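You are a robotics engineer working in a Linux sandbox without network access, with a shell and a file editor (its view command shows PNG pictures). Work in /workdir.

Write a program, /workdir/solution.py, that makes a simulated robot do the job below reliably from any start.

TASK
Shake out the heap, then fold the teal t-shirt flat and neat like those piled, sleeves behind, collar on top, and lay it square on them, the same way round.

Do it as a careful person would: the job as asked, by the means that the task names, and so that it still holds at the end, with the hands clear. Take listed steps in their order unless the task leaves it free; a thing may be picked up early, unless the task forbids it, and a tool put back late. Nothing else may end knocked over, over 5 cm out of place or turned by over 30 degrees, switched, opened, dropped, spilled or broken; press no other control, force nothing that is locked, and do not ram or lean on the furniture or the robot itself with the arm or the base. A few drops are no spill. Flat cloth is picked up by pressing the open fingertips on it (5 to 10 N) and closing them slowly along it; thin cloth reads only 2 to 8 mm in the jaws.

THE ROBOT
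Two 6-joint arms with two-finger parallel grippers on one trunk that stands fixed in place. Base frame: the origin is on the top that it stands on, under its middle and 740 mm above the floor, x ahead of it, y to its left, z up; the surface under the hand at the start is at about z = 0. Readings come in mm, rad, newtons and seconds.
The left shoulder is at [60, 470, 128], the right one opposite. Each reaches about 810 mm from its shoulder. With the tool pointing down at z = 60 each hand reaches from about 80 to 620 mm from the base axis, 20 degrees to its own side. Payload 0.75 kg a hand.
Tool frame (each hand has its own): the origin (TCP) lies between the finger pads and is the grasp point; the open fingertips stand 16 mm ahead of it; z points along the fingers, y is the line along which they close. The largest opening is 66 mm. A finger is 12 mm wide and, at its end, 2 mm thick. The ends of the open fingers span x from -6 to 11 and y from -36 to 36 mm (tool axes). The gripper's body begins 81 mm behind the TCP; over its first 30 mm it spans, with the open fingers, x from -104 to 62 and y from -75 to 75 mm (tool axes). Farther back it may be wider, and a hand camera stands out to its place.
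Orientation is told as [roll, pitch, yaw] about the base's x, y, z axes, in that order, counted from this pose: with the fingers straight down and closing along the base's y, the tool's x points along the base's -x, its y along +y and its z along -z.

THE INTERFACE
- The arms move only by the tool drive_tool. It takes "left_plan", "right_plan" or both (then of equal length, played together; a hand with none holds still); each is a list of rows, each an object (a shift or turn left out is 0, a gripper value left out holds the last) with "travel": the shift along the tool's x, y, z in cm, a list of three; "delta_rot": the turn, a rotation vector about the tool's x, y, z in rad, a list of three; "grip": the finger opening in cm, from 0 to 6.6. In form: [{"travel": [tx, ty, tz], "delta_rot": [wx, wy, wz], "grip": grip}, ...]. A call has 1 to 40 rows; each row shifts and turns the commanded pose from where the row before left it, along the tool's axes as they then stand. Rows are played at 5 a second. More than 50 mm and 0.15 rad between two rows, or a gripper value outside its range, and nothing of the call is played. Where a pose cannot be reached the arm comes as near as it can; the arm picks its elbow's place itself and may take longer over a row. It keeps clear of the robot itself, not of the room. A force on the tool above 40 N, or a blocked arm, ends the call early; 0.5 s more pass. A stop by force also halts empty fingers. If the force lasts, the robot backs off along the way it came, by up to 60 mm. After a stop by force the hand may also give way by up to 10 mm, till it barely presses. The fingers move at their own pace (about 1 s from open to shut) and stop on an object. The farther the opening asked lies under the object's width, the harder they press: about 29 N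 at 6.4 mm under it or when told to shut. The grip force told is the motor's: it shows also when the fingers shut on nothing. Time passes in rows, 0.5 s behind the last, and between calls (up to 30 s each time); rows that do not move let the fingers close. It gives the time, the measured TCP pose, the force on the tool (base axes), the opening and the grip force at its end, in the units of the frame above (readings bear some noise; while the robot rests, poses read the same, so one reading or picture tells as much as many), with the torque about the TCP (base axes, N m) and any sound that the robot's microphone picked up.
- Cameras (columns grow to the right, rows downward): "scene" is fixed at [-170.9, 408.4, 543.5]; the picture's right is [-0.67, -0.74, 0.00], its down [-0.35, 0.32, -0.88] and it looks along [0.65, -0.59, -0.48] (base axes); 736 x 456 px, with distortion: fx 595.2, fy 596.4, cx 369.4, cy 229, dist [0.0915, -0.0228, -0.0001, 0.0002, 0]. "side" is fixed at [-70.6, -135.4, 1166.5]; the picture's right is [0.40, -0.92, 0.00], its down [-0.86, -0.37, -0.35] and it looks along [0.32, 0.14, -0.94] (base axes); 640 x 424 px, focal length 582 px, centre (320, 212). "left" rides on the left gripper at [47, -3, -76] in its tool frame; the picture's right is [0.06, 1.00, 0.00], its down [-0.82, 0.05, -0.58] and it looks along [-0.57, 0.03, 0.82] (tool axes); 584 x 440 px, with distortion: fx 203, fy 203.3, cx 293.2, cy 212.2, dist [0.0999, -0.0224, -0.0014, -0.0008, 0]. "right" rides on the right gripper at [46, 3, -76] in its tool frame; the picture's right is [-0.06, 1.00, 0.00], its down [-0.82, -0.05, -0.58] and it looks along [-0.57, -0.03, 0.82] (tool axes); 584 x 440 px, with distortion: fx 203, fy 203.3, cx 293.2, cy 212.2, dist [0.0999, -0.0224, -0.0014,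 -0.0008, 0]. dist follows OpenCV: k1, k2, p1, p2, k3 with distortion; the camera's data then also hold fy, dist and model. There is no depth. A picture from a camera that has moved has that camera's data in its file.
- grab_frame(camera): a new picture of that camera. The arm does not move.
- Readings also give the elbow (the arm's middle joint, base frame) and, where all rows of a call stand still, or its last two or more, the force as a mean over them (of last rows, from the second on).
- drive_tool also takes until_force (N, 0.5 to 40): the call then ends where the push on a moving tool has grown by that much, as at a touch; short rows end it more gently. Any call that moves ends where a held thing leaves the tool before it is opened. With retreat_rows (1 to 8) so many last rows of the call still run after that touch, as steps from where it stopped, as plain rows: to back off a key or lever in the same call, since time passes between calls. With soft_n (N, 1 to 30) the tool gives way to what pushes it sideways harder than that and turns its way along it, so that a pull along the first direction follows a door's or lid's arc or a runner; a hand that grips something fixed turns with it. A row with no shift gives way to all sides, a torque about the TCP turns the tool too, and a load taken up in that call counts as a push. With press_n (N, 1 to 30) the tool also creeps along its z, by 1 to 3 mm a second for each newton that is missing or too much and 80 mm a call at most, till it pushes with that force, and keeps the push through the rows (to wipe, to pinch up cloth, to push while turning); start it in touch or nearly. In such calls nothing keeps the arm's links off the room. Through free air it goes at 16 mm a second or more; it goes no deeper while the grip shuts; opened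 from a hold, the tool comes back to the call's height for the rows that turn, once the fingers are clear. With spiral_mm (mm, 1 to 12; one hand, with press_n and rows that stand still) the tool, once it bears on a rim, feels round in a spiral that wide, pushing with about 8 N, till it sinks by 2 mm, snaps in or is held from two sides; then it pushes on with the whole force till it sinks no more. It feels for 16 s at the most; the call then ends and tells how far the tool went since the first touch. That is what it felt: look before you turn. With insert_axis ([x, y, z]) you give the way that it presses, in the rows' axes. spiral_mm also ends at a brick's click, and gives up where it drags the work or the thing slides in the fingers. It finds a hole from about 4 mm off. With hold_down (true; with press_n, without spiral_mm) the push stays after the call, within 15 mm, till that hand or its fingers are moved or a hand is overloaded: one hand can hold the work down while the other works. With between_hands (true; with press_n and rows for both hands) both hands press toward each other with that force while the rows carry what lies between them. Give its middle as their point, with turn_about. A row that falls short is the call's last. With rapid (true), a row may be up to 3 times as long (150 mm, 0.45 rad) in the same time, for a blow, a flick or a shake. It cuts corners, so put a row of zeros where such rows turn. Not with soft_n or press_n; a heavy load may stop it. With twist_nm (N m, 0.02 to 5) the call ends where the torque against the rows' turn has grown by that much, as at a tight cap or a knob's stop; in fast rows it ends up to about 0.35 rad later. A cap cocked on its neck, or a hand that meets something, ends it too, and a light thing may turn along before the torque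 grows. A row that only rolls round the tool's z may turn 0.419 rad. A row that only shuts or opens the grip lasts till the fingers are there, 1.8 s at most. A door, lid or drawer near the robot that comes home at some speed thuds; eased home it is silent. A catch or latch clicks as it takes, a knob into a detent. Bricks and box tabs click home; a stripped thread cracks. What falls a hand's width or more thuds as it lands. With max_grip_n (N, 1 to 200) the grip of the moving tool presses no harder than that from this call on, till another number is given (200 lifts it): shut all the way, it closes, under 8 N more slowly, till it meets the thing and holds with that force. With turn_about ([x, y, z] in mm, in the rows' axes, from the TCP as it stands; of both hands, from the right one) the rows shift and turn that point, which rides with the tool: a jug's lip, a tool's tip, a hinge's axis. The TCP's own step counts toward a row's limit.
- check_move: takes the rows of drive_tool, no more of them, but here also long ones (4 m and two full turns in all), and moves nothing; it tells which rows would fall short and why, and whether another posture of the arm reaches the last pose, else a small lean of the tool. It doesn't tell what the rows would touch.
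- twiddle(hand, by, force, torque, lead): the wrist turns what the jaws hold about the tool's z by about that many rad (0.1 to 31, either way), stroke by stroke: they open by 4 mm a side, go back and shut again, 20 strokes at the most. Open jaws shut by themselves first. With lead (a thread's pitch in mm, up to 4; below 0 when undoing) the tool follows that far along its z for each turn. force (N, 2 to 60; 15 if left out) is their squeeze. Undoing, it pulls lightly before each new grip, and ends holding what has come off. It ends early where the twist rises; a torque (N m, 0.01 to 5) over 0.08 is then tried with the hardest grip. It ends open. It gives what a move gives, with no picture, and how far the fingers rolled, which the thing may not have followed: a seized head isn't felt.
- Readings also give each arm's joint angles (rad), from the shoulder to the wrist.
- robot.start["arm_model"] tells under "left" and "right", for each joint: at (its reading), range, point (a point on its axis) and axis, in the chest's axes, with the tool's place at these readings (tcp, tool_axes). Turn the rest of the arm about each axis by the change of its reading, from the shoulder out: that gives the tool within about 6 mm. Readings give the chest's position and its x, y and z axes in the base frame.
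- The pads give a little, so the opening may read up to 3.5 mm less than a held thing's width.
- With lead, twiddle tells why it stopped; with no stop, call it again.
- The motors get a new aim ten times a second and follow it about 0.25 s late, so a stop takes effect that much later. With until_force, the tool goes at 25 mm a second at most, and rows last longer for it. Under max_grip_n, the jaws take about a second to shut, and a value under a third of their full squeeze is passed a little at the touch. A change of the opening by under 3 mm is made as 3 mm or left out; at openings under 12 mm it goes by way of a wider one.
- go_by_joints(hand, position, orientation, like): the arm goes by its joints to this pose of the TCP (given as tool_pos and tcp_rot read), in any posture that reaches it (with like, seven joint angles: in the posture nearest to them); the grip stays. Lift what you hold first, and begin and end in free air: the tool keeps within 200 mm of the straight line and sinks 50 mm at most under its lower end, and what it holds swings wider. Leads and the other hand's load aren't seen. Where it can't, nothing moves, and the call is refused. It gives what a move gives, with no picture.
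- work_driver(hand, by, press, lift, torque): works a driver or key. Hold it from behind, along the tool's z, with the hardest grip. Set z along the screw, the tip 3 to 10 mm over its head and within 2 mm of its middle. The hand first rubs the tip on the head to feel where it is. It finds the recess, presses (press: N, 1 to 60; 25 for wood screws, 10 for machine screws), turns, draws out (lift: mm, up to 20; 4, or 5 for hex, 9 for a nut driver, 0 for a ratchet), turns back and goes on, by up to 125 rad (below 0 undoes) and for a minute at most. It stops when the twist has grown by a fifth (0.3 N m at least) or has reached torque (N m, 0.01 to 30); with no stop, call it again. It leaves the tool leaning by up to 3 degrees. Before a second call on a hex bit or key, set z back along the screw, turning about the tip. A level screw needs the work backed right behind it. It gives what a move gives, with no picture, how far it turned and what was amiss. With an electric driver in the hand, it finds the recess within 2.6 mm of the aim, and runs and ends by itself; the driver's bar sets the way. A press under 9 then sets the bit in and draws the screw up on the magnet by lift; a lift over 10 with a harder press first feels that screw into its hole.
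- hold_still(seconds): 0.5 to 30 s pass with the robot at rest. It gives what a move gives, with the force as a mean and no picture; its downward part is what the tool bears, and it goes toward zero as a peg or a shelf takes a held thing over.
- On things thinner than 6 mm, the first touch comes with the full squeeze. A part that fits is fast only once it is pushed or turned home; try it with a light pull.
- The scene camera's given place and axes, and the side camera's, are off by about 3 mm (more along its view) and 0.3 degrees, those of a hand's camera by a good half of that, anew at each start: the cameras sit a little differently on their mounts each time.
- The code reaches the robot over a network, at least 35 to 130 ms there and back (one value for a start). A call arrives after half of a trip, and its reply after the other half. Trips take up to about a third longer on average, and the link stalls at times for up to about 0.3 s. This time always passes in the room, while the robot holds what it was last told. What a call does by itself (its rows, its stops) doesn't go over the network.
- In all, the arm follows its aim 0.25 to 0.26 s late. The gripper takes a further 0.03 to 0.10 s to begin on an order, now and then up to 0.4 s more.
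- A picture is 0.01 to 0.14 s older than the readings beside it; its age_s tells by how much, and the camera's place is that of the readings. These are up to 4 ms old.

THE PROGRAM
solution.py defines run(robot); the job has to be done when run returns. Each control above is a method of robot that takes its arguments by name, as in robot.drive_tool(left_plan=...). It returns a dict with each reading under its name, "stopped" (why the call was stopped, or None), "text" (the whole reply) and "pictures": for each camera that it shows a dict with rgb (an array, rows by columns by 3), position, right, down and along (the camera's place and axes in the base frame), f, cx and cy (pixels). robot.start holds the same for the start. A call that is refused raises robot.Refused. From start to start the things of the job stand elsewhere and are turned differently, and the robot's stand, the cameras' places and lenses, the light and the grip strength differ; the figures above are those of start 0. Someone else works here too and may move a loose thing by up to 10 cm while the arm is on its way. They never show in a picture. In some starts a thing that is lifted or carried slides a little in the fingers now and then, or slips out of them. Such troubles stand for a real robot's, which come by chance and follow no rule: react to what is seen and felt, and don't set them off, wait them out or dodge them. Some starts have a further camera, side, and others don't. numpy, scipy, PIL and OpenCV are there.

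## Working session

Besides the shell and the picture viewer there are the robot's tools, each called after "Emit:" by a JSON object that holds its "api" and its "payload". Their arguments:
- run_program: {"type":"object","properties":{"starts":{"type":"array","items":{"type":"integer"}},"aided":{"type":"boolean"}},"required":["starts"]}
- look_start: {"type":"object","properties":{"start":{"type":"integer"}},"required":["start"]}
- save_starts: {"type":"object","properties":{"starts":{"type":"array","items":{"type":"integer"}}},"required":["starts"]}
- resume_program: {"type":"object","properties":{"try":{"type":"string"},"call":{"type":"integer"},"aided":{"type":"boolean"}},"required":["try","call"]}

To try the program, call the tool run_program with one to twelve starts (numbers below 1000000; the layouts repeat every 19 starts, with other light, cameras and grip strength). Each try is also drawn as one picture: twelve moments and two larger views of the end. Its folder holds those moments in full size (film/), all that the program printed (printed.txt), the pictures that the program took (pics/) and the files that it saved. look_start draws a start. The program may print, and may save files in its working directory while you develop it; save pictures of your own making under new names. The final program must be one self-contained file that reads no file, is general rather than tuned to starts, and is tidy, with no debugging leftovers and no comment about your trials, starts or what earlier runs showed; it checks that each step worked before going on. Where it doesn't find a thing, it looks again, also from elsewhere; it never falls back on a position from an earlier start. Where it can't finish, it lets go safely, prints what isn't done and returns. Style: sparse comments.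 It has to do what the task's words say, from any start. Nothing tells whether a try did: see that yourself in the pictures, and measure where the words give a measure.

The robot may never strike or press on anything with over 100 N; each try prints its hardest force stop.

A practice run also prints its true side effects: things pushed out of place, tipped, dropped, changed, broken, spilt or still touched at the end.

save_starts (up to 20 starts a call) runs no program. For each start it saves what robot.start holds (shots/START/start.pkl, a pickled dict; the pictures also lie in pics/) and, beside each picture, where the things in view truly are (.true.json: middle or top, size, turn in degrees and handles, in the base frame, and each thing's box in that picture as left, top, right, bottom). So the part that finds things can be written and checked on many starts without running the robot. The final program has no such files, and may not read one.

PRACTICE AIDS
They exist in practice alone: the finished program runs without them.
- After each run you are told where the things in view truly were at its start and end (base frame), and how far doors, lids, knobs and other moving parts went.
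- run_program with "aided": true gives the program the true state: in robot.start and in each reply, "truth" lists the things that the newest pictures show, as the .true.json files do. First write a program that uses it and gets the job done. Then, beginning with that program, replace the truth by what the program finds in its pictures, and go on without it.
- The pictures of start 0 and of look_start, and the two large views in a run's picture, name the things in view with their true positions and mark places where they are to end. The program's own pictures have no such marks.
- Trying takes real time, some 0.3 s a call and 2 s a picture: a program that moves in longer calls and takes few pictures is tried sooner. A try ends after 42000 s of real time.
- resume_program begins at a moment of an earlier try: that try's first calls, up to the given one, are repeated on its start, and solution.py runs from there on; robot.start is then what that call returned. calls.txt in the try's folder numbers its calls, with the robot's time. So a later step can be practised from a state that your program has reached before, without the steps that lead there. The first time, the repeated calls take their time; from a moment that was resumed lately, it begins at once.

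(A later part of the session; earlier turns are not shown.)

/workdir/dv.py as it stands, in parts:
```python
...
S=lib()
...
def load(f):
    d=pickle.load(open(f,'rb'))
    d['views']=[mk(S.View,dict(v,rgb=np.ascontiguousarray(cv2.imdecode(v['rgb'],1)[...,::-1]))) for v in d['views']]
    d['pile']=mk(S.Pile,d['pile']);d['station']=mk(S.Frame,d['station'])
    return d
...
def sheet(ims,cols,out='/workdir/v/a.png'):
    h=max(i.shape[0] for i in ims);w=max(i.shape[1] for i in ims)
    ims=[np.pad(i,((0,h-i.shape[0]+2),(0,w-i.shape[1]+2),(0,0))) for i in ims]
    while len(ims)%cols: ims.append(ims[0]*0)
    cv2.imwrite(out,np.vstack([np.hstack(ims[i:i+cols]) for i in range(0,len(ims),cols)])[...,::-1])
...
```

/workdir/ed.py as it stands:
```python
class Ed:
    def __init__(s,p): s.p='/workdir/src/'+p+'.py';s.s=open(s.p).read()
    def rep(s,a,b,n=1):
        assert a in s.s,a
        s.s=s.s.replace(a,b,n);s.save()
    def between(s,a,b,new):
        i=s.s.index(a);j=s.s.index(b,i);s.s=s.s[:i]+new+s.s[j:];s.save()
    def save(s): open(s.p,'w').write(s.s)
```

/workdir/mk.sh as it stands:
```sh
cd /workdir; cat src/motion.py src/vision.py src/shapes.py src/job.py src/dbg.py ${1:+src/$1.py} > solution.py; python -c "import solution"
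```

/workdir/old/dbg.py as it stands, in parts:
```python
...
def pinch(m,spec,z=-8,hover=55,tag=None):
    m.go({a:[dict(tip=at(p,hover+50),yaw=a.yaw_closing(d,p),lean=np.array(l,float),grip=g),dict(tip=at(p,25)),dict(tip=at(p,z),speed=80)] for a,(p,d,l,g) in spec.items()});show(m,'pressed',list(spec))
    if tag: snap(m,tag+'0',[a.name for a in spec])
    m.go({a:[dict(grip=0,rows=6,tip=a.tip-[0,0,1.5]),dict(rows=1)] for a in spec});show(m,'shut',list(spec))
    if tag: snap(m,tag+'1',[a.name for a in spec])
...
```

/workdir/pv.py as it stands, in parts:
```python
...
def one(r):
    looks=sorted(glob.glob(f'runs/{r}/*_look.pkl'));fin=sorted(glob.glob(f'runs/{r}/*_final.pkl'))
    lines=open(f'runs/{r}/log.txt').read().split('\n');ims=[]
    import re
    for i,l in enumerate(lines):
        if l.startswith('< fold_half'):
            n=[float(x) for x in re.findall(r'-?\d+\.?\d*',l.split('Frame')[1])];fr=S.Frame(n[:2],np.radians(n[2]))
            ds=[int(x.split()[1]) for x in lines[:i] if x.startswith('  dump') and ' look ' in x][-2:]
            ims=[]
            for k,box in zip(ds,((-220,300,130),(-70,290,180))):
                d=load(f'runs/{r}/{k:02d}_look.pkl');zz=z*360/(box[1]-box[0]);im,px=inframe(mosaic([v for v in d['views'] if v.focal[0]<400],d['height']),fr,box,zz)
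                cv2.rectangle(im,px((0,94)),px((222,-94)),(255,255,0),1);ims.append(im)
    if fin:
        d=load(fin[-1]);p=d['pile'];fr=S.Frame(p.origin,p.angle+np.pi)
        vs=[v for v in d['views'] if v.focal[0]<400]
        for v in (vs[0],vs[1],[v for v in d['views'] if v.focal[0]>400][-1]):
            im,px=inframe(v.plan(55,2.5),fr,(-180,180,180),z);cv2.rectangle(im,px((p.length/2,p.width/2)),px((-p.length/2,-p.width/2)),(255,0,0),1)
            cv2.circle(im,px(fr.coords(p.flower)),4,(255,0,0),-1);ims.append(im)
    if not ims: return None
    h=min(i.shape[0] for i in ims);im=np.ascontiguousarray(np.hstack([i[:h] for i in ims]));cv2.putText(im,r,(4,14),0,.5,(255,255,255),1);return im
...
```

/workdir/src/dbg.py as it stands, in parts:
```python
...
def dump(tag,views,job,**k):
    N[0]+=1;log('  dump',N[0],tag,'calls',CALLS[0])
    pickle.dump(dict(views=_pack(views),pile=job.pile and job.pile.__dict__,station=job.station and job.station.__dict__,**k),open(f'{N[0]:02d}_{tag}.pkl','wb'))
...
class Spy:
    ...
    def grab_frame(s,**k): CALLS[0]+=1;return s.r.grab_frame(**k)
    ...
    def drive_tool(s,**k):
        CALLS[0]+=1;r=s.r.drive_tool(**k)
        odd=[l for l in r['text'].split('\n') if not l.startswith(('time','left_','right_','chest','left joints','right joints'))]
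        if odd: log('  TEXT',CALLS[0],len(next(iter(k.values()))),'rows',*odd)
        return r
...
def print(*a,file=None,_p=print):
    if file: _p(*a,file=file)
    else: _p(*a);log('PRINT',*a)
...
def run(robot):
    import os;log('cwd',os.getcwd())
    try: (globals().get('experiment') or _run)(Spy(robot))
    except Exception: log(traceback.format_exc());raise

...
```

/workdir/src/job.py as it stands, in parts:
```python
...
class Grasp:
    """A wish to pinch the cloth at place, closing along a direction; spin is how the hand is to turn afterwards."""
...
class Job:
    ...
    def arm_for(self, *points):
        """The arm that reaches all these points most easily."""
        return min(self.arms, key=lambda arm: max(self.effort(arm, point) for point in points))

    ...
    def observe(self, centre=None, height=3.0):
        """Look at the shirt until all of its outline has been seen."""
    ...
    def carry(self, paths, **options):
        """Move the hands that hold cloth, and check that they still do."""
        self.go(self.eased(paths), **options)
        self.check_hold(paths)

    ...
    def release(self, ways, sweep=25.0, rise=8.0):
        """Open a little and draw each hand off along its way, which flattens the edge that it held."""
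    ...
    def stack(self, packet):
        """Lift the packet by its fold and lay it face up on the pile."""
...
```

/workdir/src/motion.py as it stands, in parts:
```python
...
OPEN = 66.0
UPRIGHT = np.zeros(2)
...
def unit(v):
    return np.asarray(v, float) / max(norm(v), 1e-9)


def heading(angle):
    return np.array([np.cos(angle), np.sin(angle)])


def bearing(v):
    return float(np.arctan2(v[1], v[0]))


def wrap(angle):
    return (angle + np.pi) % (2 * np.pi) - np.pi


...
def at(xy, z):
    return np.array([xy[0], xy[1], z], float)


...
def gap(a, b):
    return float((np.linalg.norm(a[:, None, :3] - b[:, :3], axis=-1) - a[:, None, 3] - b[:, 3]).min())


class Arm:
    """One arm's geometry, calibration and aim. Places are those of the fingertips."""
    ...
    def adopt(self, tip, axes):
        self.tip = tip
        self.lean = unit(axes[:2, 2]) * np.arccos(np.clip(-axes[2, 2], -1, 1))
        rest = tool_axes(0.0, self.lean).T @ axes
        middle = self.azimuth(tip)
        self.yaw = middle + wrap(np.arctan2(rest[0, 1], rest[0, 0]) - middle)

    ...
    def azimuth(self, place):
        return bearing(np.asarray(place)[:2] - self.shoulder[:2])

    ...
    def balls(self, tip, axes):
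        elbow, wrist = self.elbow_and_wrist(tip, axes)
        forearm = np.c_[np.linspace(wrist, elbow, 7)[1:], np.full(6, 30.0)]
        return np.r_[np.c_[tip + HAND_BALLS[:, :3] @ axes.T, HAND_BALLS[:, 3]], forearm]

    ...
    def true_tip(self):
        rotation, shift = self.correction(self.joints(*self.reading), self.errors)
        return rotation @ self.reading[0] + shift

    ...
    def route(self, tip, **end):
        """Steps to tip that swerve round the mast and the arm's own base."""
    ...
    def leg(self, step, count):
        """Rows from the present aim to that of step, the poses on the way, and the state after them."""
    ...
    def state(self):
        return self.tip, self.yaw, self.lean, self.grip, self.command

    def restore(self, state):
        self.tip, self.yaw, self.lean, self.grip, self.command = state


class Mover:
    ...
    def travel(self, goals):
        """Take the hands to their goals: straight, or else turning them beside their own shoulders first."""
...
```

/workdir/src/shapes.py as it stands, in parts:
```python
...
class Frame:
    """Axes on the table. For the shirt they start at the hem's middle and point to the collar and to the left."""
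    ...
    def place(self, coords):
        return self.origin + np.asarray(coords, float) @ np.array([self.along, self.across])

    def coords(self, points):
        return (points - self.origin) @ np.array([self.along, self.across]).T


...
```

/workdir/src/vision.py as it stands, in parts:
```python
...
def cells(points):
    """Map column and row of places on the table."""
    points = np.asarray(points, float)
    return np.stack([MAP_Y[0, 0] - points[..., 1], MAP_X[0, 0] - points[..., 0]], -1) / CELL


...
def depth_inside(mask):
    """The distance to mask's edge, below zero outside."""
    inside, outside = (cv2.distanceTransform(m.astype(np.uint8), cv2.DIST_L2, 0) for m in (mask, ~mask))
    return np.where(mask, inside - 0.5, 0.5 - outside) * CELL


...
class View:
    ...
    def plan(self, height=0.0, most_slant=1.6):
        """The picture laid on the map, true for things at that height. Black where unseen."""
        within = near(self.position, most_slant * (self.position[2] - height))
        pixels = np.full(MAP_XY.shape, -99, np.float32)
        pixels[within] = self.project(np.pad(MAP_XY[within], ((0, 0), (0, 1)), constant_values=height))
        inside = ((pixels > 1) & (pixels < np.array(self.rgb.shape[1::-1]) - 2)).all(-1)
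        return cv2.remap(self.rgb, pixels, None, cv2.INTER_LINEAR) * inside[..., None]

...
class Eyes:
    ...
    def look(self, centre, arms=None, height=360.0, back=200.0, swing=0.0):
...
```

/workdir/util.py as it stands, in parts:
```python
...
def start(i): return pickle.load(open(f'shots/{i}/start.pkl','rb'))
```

View /workdir/runs/021_start10/film.png

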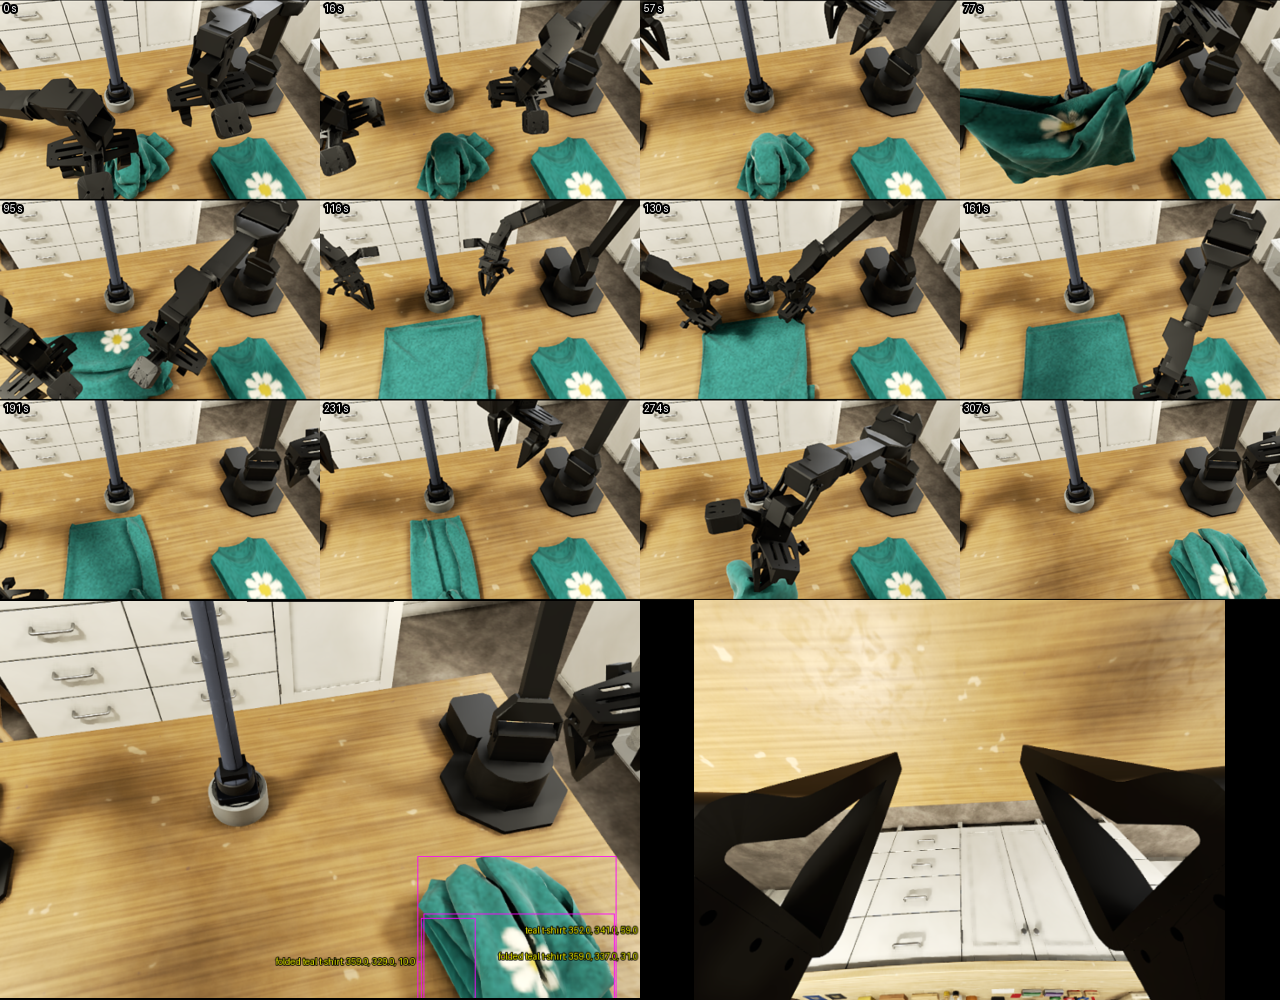

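```bash
cd /workdir; python - <<'EOF'
from ed import Ed
e=Ed('dbg')
e.rep("'left joints','right joints'))]","'left joints','right joints','stops so'))]")
open('src/dbg.py','a').write('''

def resumed(robot,run):
    s0=pickle.load(open('/workdir/shots/0/start.pkl','rb'));st=pickle.load(open(f'/workdir/runs/{run}/state.pkl','rb'))
    r=robot.hold_still(seconds=0.5)
    robot.start=dict(s0,**{k:v for k,v in r.items() if k!='pictures'})
    j=Job(robot)
    for a,(e,m) in zip(j.arms,st['arms']):
        a.errors,a.mount=e,m;a.adopt(a.true_tip(),a.reading[1])
    j.eyes.atlas=tuple(x.astype(np.float32) for x in st['atlas']);j.table=depth_inside(st['table'])
    j.pile=object.__new__(Pile);j.pile.__dict__.update(st['pile']);j.station=Frame(st['station']['origin'],st['station']['angle'])
    return j
def peek(j,tag,cams):
    N[0]+=1
    for c in cams: cv2.imwrite(f'p{N[0]:02d}_{tag}_{c}.jpg',j.mover.robot.grab_frame(camera=c)['pictures'][c]['rgb'][...,::-1])
def watch(j,arm,place,target,lean=.5):
    d=np.asarray(target,float)-np.asarray(place[:2],float)
    j.mover.travel({arm:dict(tip=np.array(place,float),yaw=arm.azimuth(place)+wrap(bearing(d)-arm.azimuth(place)),lean=unit(d)*lean,grip=OPEN)})
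def final(j):
    c=j.pile.origin;a=j.arm_for(c)
    dump('final',[v for back,swing in ((130,.3),(20,-.25)) for v in j.eyes.look(c,[a],250.,back,swing)],j,height=50.)
''')
EOF
cat > src/e13.py <<'EOF'

def experiment(robot):
    j=resumed(robot,'021_start10');L,R=j.arms;packet=Frame((291.4,-14.3),np.radians(-1.4));pile=j.pile
    j.observe(packet.place((110,0)),12.)
    arm=L;spot=packet.place((DEPTH,0));end=pile.length/2-14-DEPTH/2
    drift = arm.azimuth(pile.place((end, 0))) - arm.azimuth(spot)
    spin = drift + wrap(pile.angle - packet.angle - drift)
    j.pinch({arm: Grasp(spot, packet.along, opening=OPENING, spin=spin - drift, leeway=0.0)})
    watch(j,R,(210,-200,150),(400,0));peek(j,'pinched',['right'])
    for s,z in [(25, 70), (50,130),(80, 180), (130, 290)]:
        j.carry({arm:[dict(tip=at(packet.place((s,0)),z))]},speed=150);peek(j,f'z{z}',['right'])
    path = [dict(tip=at(pile.place((end + s, 0)), pile.height + z), lean=-k * pile.along) for s, z, k in j.descent]
    j.carry({arm: arm.route(path[0]["tip"], yaw=arm.yaw + spin, lean=UPRIGHT) + [dict(rows=3)]}, speed=150)
    watch(j,R,(300,0,150),(280,330));peek(j,'over',['right'])
    j.carry({arm: path[1:4]}, speed=120);peek(j,'half',['right'])
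    j.carry({arm: path[4:]}, speed=120);peek(j,'down',['right'])
    j.release({arm: pile.along}, 30);peek(j,'off',['right'])
    final(j)
DEPTH,OPENING=20,66.
EOF
cat > pk.py <<'EOF'
"""peeks and final of runs. pk.py zoom run..."""
from dv import *
z=float(sys.argv[1]);ims=[];cols=int(os.environ.get('COLS',6))
def inframe(m,fr,box,z):
    sv=np.stack(np.meshgrid(np.arange(box[1],box[0],-2/z),np.arange(box[2],-box[2],-2/z),indexing='ij'),-1)
    return cv2.remap(m,S.cells(fr.place(sv)).astype(np.float32),None,cv2.INTER_CUBIC),lambda c:(int((box[2]-c[1])*z/2),int((box[1]-c[0])*z/2))
for r in [f for a in sys.argv[2:] for f in sorted(glob.glob('runs/'+a+'*'))]:
    for f in sorted(glob.glob(r+'/p[0-9]*.jpg')):
        im=cv2.imread(f)[...,::-1];h,w=im.shape[:2];im=im[:int(h*.8),w//2-int(h*.45):w//2+int(h*.45)] if 'left' in f or 'right' in f else im
        im=cv2.resize(im,None,fx=z*396/im.shape[1],fy=z*396/im.shape[1],interpolation=cv2.INTER_AREA);cv2.putText(im,r[5:8]+os.path.basename(f)[3:-4],(4,14),0,.45,(255,255,0),1);ims.append(im)
    for f in sorted(glob.glob(r+'/*_final.pkl')):
        d=load(f);p=d['pile'];fr=S.Frame(p.origin,p.angle+np.pi)
        for v in [v for v in d['views'] if v.focal[0]<400][:2]:
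            im,px=inframe(v.plan(55,2.5),fr,(-160,160,180),z*2.2);cv2.rectangle(im,px((p.length/2,p.width/2)),px((-p.length/2,-p.width/2)),(255,0,0),1)
            cv2.circle(im,px(fr.coords(p.flower)),4,(255,0,0),-1);ims.append(im)
    while len(ims)%cols: ims.append(ims[0]*0)
sheet(ims,cols)
EOF
./mk.sh e13
```

```text
(no output)
```

Emit:
{"api": "resume_program", "payload": {"try": "021_start10", "call": 173}}

```text
start 10: the program ran to its end; ended at 307 s after 36 calls; force stops 0; side effects: none; picture: runs/022_start10/film.png
truly, at the start (base frame, mm): teal t-shirt middle [248.0, 14.0, 32.0], its own corners (two of the hem, then the upper outer ends) [[325.0, -2.0, 1.0], [253.0, 8.0, 1.0], [225.0, 122.0, 1.0], [282.0, -74.0, 1.0]], the middle of its top edge [172.0, 57.0, 5.0], 20% lying open; folded teal t-shirt middle [359.0, 337.0, 31.0], turned 98.0 degrees; folded teal t-shirt middle [359.0, 329.0, 10.0], turned 95.0 degrees
truly, at the end (base frame, mm): teal t-shirt middle [388.0, 343.0, 59.0], its own corners (two of the hem, then the upper outer ends) [[279.0, 309.0, 44.0], [284.0, 376.0, 51.0], [410.0, 331.0, 64.0], [400.0, 359.0, 55.0]], the middle of its top edge [281.0, 312.0, 48.0], 24% lying open; folded teal t-shirt middle [359.0, 337.0, 31.0], turned 98.0 degrees; folded teal t-shirt middle [359.0, 329.0, 10.0], turned 95.0 degrees
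```

```bash
cd /workdir; ls runs | tail -2; grep -v "reg\|plan_gr" runs/022*/log.txt | cut -c1-150 | head -40; python pk.py 0.75 022
```

```text
021_start7
022_start10
cwd /workdir/runs/022_start10
> observe call 0 [[401.4 -17. ], 12.00]
  go 1 t264 real 2348  | l [287. 147. 360.] e [ 1.  1. -2.] F [-5.  7. -8.] o 66.0 | r [ 281. -177.  360.] e [-4. -2.  5.] F [ -6.  -7. -10.] o 66.0
< observe Sight(36744,white 0)
  dump 1 look calls 4
> pinch call 4 [{left:G([311.4 -14.8],-1,sp -0.6)}]
  go 5 t268 real 2355  | l [311. -15. 135.] e [ 0. -0. -2.] F [-12.  22.  -6.] o 66.0 | r [ 290. -410.  300.] e [1. 1. 4.] F [7. 2. 6.] o 66.0
  go 8 t270 real 2357  | l [311. -15.  40.] e [ 1. -4.  6.] F [ 2. -2.  5.] o 66.0
  go 9 t271 real 2374  | l [311. -15.  -5.] e [ 3. -4. 15.] F [ 4. -9. 16.] o 65.5
  go 10 t274 real 2509  | l [311. -15.  -5.] e [13. -1. 16.] F [ 1.  2. 14.] o 7.7
  go 11 t277 real 2604  | r [ 210. -200.  150.] e [-0.  1.  9.] F [0. 1. 6.] o 66.0
  go 13 t278 real 2624  | l [316. -15.  70.] e [ -1.   8. -18.] F [ 2. -2. -8.] o 7.2
  go 15 t279 real 2640  | l [341. -16. 130.] e [ -1.   4. -17.] F [-0.  0. -7.] o 7.2
  go 17 t280 real 2653  | l [371. -16. 180.] e [  0.   3. -19.] F [ 2. -3. -6.] o 7.2
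  go 19 t282 real 2674  | l [421. -17. 290.] e [  3.  -1. -22.] F [ 6. -8. -1.] o 7.2
  go 21 t286 real 2723  | l [204. 317. 295.] e [ 0.  3. -0.] F [ 5. -5.  3.] o 7.2
  go 22 t288 real 2743  | r [300.   0. 150.] e [1. 1. 3.] F [ -9. -10.  -3.] o 66.0
  go 24 t291 real 2776  | l [323. 333. 175.] e [-4.  1. -3.] F [-9.  3. -4.] o 7.2
  go 26 t294 real 2812  | l [452. 351.  51.] e [-5. -0.  1.] F [-17.   4.   3.] o 7.4
  go 28 t300 real 2876  | l [481. 355. 161.] e [  0.   3. -13.] F [ 1.  0. -6.] o 28.6
  go 30 t303 real 2879  | l [262. 449. 250.] e [-1. -0. -2.] F [7. 0. 6.] o 66.0
  go 33 t306 real 2882  | l [309. 280. 250.] e [ 0.  4. -2.] F [-6.  7. -8.] o 66.0
  dump 11 final calls 35
```

View /workdir/v/a.png

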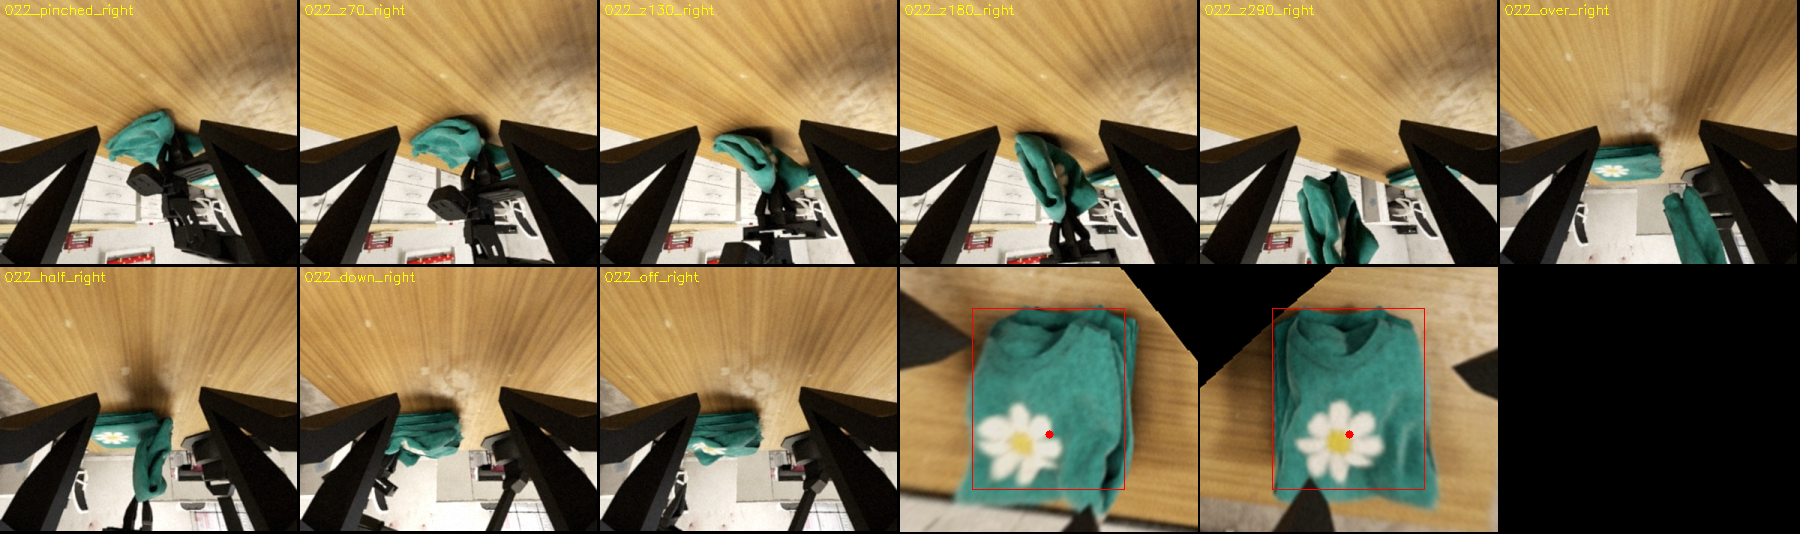

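```bash
cd /workdir; ls runs/022_start10 runs/022_start10/film; cat > raw.py <<'EOF'
from dv import *
ims=[]
for f in [f for a in sys.argv[2:] for f in sorted(glob.glob('runs/'+a+'*.pkl'))]:
    for v in load(f)['views']:
        if v.focal[0]<400: ims.append(cv2.resize(v.rgb[40:360,110:470][::-1,::-1],None,fx=float(sys.argv[1]),fy=float(sys.argv[1]),interpolation=cv2.INTER_CUBIC))
sheet(ims,int(os.environ.get('COLS',4)))
EOF
python raw.py 1.6 '022_start10/*final'; python - <<'EOF'
import cv2,numpy as np
a=cv2.imread('/workdir/v/a.png')[:, :1156];b=cv2.imread('/workdir/runs/022_start10/film.png')[600:,:640]
cv2.imwrite('/workdir/v/a.png',np.hstack([a,np.pad(b,((0,a.shape[0]-b.shape[0]),(0,0),(0,0)))]))
EOF
```

```text
runs/022_start10:
01_look.pkl
11_final.pkl
calls.txt
film
film.png
log.txt
p02_pinched_right.jpg
p03_z70_right.jpg
p04_z130_right.jpg
p05_z180_right.jpg
p06_z290_right.jpg
p07_over_right.jpg
p08_half_right.jpg
p09_down_right.jpg
p10_off_right.jpg
pics
printed.txt
solution.py

runs/022_start10/film:
00_0s.png
01_21s.png
02_62s.png
03_77s.png
04_95s.png
05_116s.png
06_142s.png
07_170s.png
08_206s.png
09_231s.png
10_274s.png
11_307s.png
```

View /workdir/v/a.png

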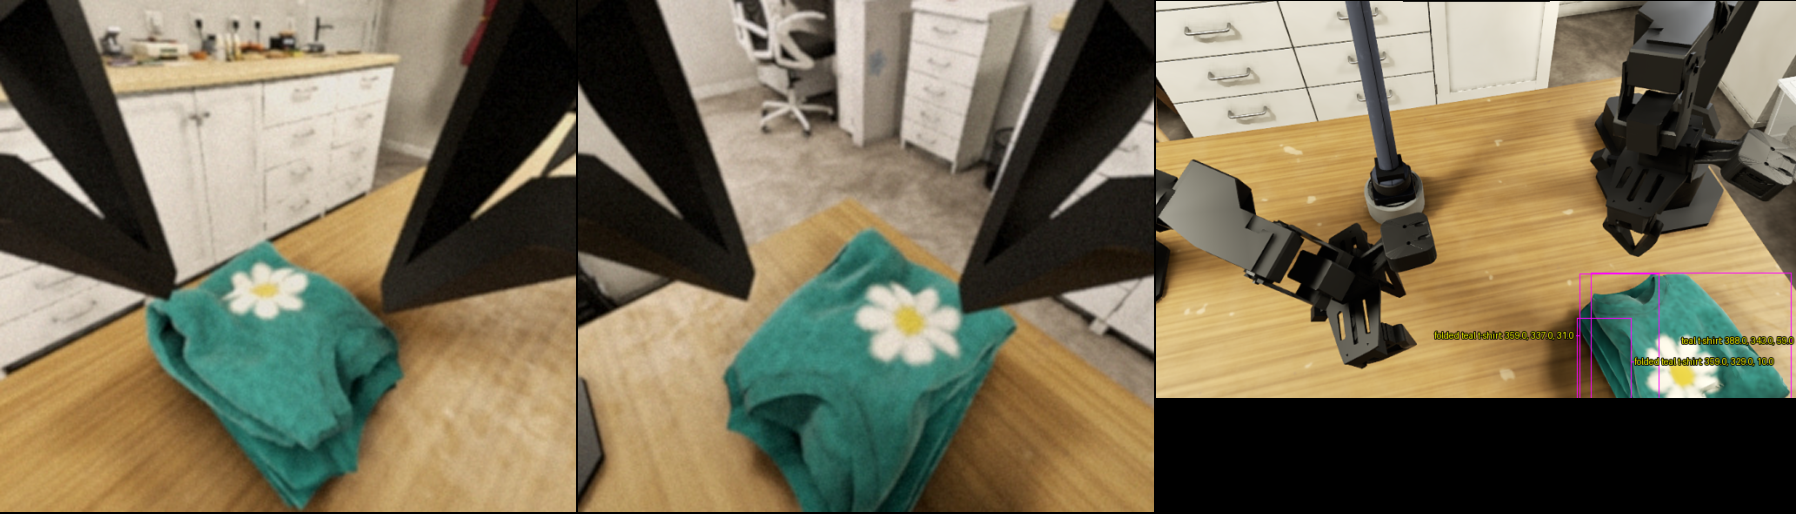

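```bash
cd /workdir; cat > src/e14.py <<'EOF'

def experiment(robot):
    j=Job(robot);m=j.mover;rng=np.random.default_rng(0);out=[]
    m.travel({a:dict(tip=a.home,yaw=0.,lean=UPRIGHT) for a in j.arms})
    for r in j.arms:
      for op in (45.,0.):
        m.travel({a:dict(tip=at((170,150*a.side),150) if a is r else a.home,yaw=a.azimuth((170,150*a.side)),lean=UPRIGHT,grip=op) for a in j.arms})
        for k in range(170):
            b=rng.uniform(-.5,1.5)*r.side;place=heading(b)*rng.uniform(55,125);z=rng.choice([0.,20.,40.])
            yaw=r.azimuth(place)+rng.uniform(-2.5,2.5);lean=-heading(b+rng.uniform(-1.2,1.2))*rng.uniform(0,.6)
            st=r.state();rows=[]
            for step in (dict(tip=at(heading(b)*190,z+30),yaw=yaw,lean=lean),dict(tip=at(place,z))):
                rr,poses,s2=r.leg(step,1);rows+=rr;r.restore(s2)
            pose=r.command;r.restore(st)
            t=robot.check_move(**{r.name+'_plan':rows})['text']
            out.append((r.name,op,pose,t))
    pickle.dump(out,open('mast.pkl','wb'))
EOF
./mk.sh e14; python fv.py 0.8 10 021_start0 021_start2 021_start7 021_start12 021_start16 021_start1 021_start5 021_start10 021_start13 021_start15
```

```text
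(no output)
```

Emit:
{"api": "run_program", "payload": {"starts": [4]}}

```text
start 4: the program ran to its end; ended at 77 s after 685 calls; force stops 0; side effects: none; picture: runs/023_start4/film.png
truly, at the start (base frame, mm): teal t-shirt middle [248.0, -155.0, 32.0], its own corners (two of the hem, then the upper outer ends) [[174.0, -127.0, 1.0], [244.0, -149.0, 1.0], [254.0, -265.0, 1.0], [229.0, -62.0, 1.0]], the middle of its top edge [316.0, -209.0, 5.0], 20% lying open; folded teal t-shirt middle [301.0, -481.0, 31.0], turned -92.0 degrees; folded teal t-shirt middle [299.0, -481.0, 10.0], turned -95.0 degrees
truly, at the end (base frame, mm): teal t-shirt middle [248.0, -155.0, 32.0], its own corners (two of the hem, then the upper outer ends) [[174.0, -127.0, 1.0], [244.0, -149.0, 1.0], [254.0, -265.0, 1.0], [229.0, -62.0, 1.0]], the middle of its top edge [316.0, -209.0, 5.0], 20% lying open; folded teal t-shirt middle [301.0, -481.0, 31.0], turned -92.0 degrees; folded teal t-shirt middle [299.0, -481.0, 10.0], turned -95.0 degrees
```

View /workdir/v/a.png

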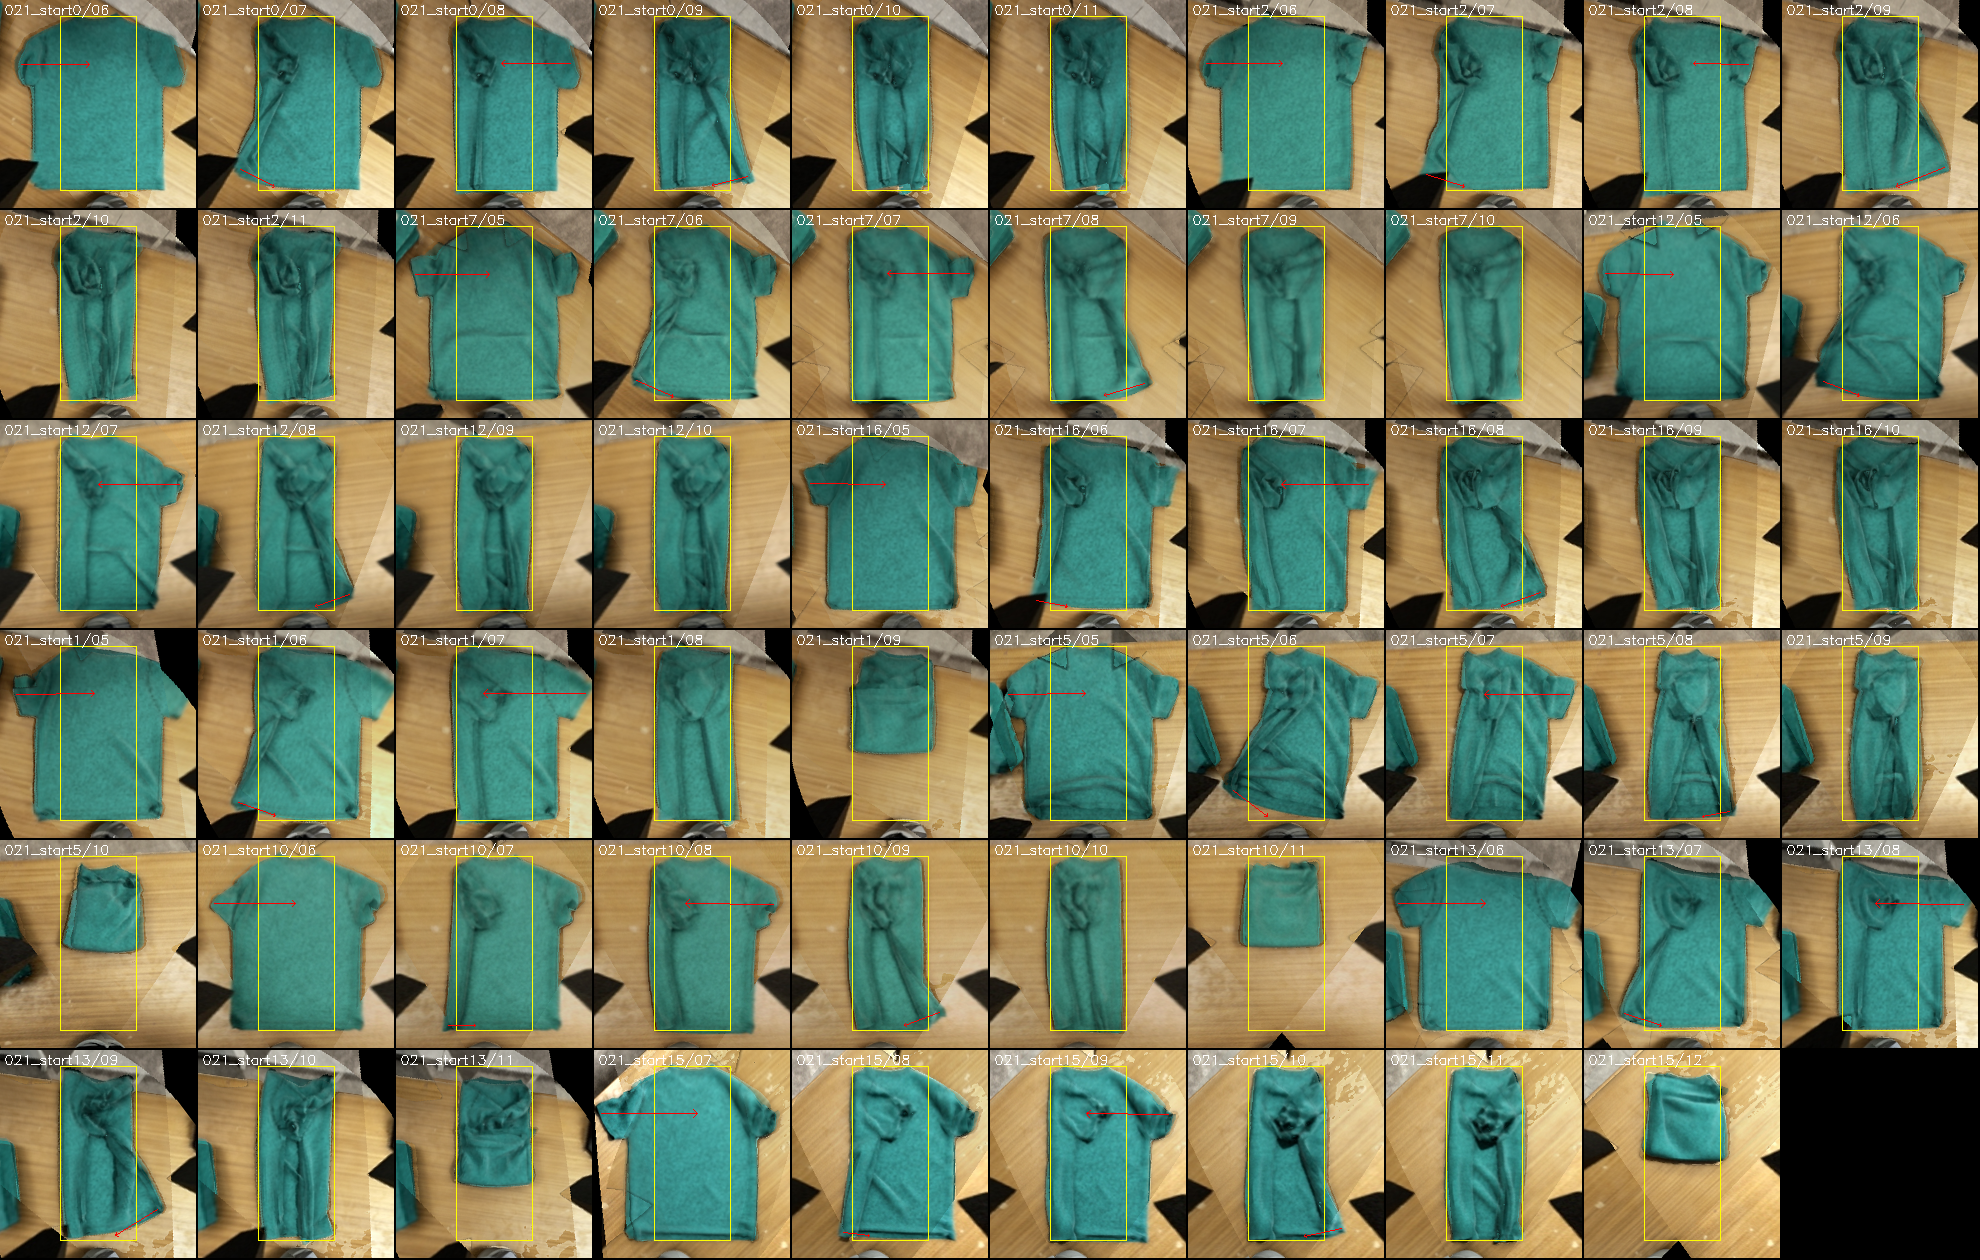

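```bash
cd /workdir; cat > t4.py <<'EOF'
from dv import *
import re,collections
D=pickle.load(open('runs/023_start4/mast.pkl','rb'))
start=pickle.load(open('shots/0/start.pkl','rb'));A={n:S.Arm(n,start) for n in('left','right')}
print(collections.Counter(re.sub(r'[-\d.]+','#',t)[5:90] for *_,t in D).most_common(8))
rows=[]
for n,op,(tip,ax),t in D:
    if 'row 1' in t or ('short' in t and "body" not in t): continue
    bad='short' in t;a=A[n]
    f=np.array([tip+s*ax[:,1]*(op/2+1)+x*ax[:,0] for s in(1,-1) for x in(-6,6)])
    b=a.balls(tip,ax)
    rows.append((op,tip[2],bad,np.hypot(f[:,0],f[:,1]).min(),S.gap(b,S.MAST_BALLS),S.gap(b[2:],S.MAST_BALLS),*(np.hypot(b[:3,0],b[:3,1]))))
R=np.array(rows);np.set_printoptions(precision=0,suppress=True,linewidth=200)
for op in(45,0):
  for z in(0,20,40):
    r=R[(R[:,0]==op)&(R[:,1]==z)];r=r[r[:,5]>5];print(op,z,len(r))
    print('  bad finger r',np.sort(r[r[:,2]>0,3])[-12:],' ok',np.sort(r[r[:,2]==0,3])[:12])
r=R[R[:,3]>80];print('body gap bad',np.sort(r[r[:,2]>0,5])[-15:],'ok',np.sort(r[r[:,2]==0,5])[:15])
EOF
python t4.py; for s in 0 2 7 16 12; do grep -A5 "^> fold_half" runs/021_start$s/log.txt | grep "pinch\|plan_gr" | cut -c1-170; done
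```

```text
[(' row is in reach', 543), ("hand would fall short: row # (row #: the arm would meet the robot's body; short by # ", 69), (" hand would fall short: row # (row #: the arm would meet the robot's body; short by #", 67), ('hand would fall short: row # (row #: joint # at its end (# is at the shoulder); short', 1)]
45 0 88
  bad finger r [47. 47. 49. 52. 52. 52. 53. 54. 56. 56. 64. 65.]  ok [56. 61. 63. 64. 66. 67. 67. 67. 68. 69. 70. 70.]
45 20 89
  bad finger r [38. 39. 41. 43. 47. 48. 52. 59.]  ok [46. 54. 55. 55. 58. 62. 63. 63. 64. 64. 66. 66.]
45 40 86
  bad finger r [40. 42. 45. 48. 50. 51. 55.]  ok [37. 52. 53. 54. 54. 56. 56. 57. 58. 58. 58. 59.]
0 0 96
  bad finger r [55. 56. 73.]  ok [51. 53. 56. 56. 57. 60. 62. 63. 63. 65. 66. 67.]
0 20 86
  bad finger r [50.]  ok [53. 57. 59. 60. 61. 61. 62. 63. 64. 66. 67. 70.]
0 40 75
  bad finger r [50.]  ok [53. 55. 55. 57. 57. 58. 60. 61. 63. 64. 65. 68.]
body gap bad [-43. -20. -13. -10.   4.] ok [-20. -10.  -8.  -6.  -5.  -5.  -4.  -3.  -2.  -2.  -1.   0.   1.   1.   2.]
> pinch call 159 [{left:G([81.3 48.5],-13,sp 0.0), right:G([ 60.2 -48. ],-13,sp 0.0)}]
< plan_grasps [{left:{yaw:-1.80, lean:[-0.1 -0.5], grip:45.00}, right:{yaw:1.34, lean:[0.1 0.5], grip:45.00}}, 28.87]
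> pinch call 159 [{left:G([99.6 42.2],-29,sp 0.0), right:G([ 51.3 -64.3],-29,sp 0.0)}]
< plan_grasps [{left:{yaw:-2.07, lean:[-0.2 -0.4], grip:45.00}, right:{yaw:1.07, lean:[0.2 0.4], grip:45.00}}, 19.07]
> pinch call 161 [{left:G([59.2 69.9],-6,sp 0.0), right:G([ 54.4 -52.7],-6,sp 0.0)}]
< plan_grasps [{left:{yaw:-1.68, lean:[-0.1 -0.5], grip:45.00}, right:{yaw:1.46, lean:[0.1 0.5], grip:45.00}}, 21.02]
> pinch call 146 [{left:G([90.5 26.2],-28,sp 0.0), right:G([ 37.8 -67.3],-28,sp 0.0)}]
< plan_grasps [{left:{yaw:-2.06, lean:[-0.2 -0.4], grip:45.00}, right:{yaw:1.09, lean:[0.2 0.4], grip:45.00}}, 26.14]
> pinch call 143 [{left:G([63.5 78.6],-8,sp 0.0), right:G([ 47.2 -38. ],-8,sp 0.0)}]
< plan_grasps [{left:{yaw:-1.71, lean:[-0.1 -0.5], grip:45.00}, right:{yaw:1.43, lean:[0.1 0.5], grip:45.00}}, 269.84]
  SETBACK pinch no room for a hand
```

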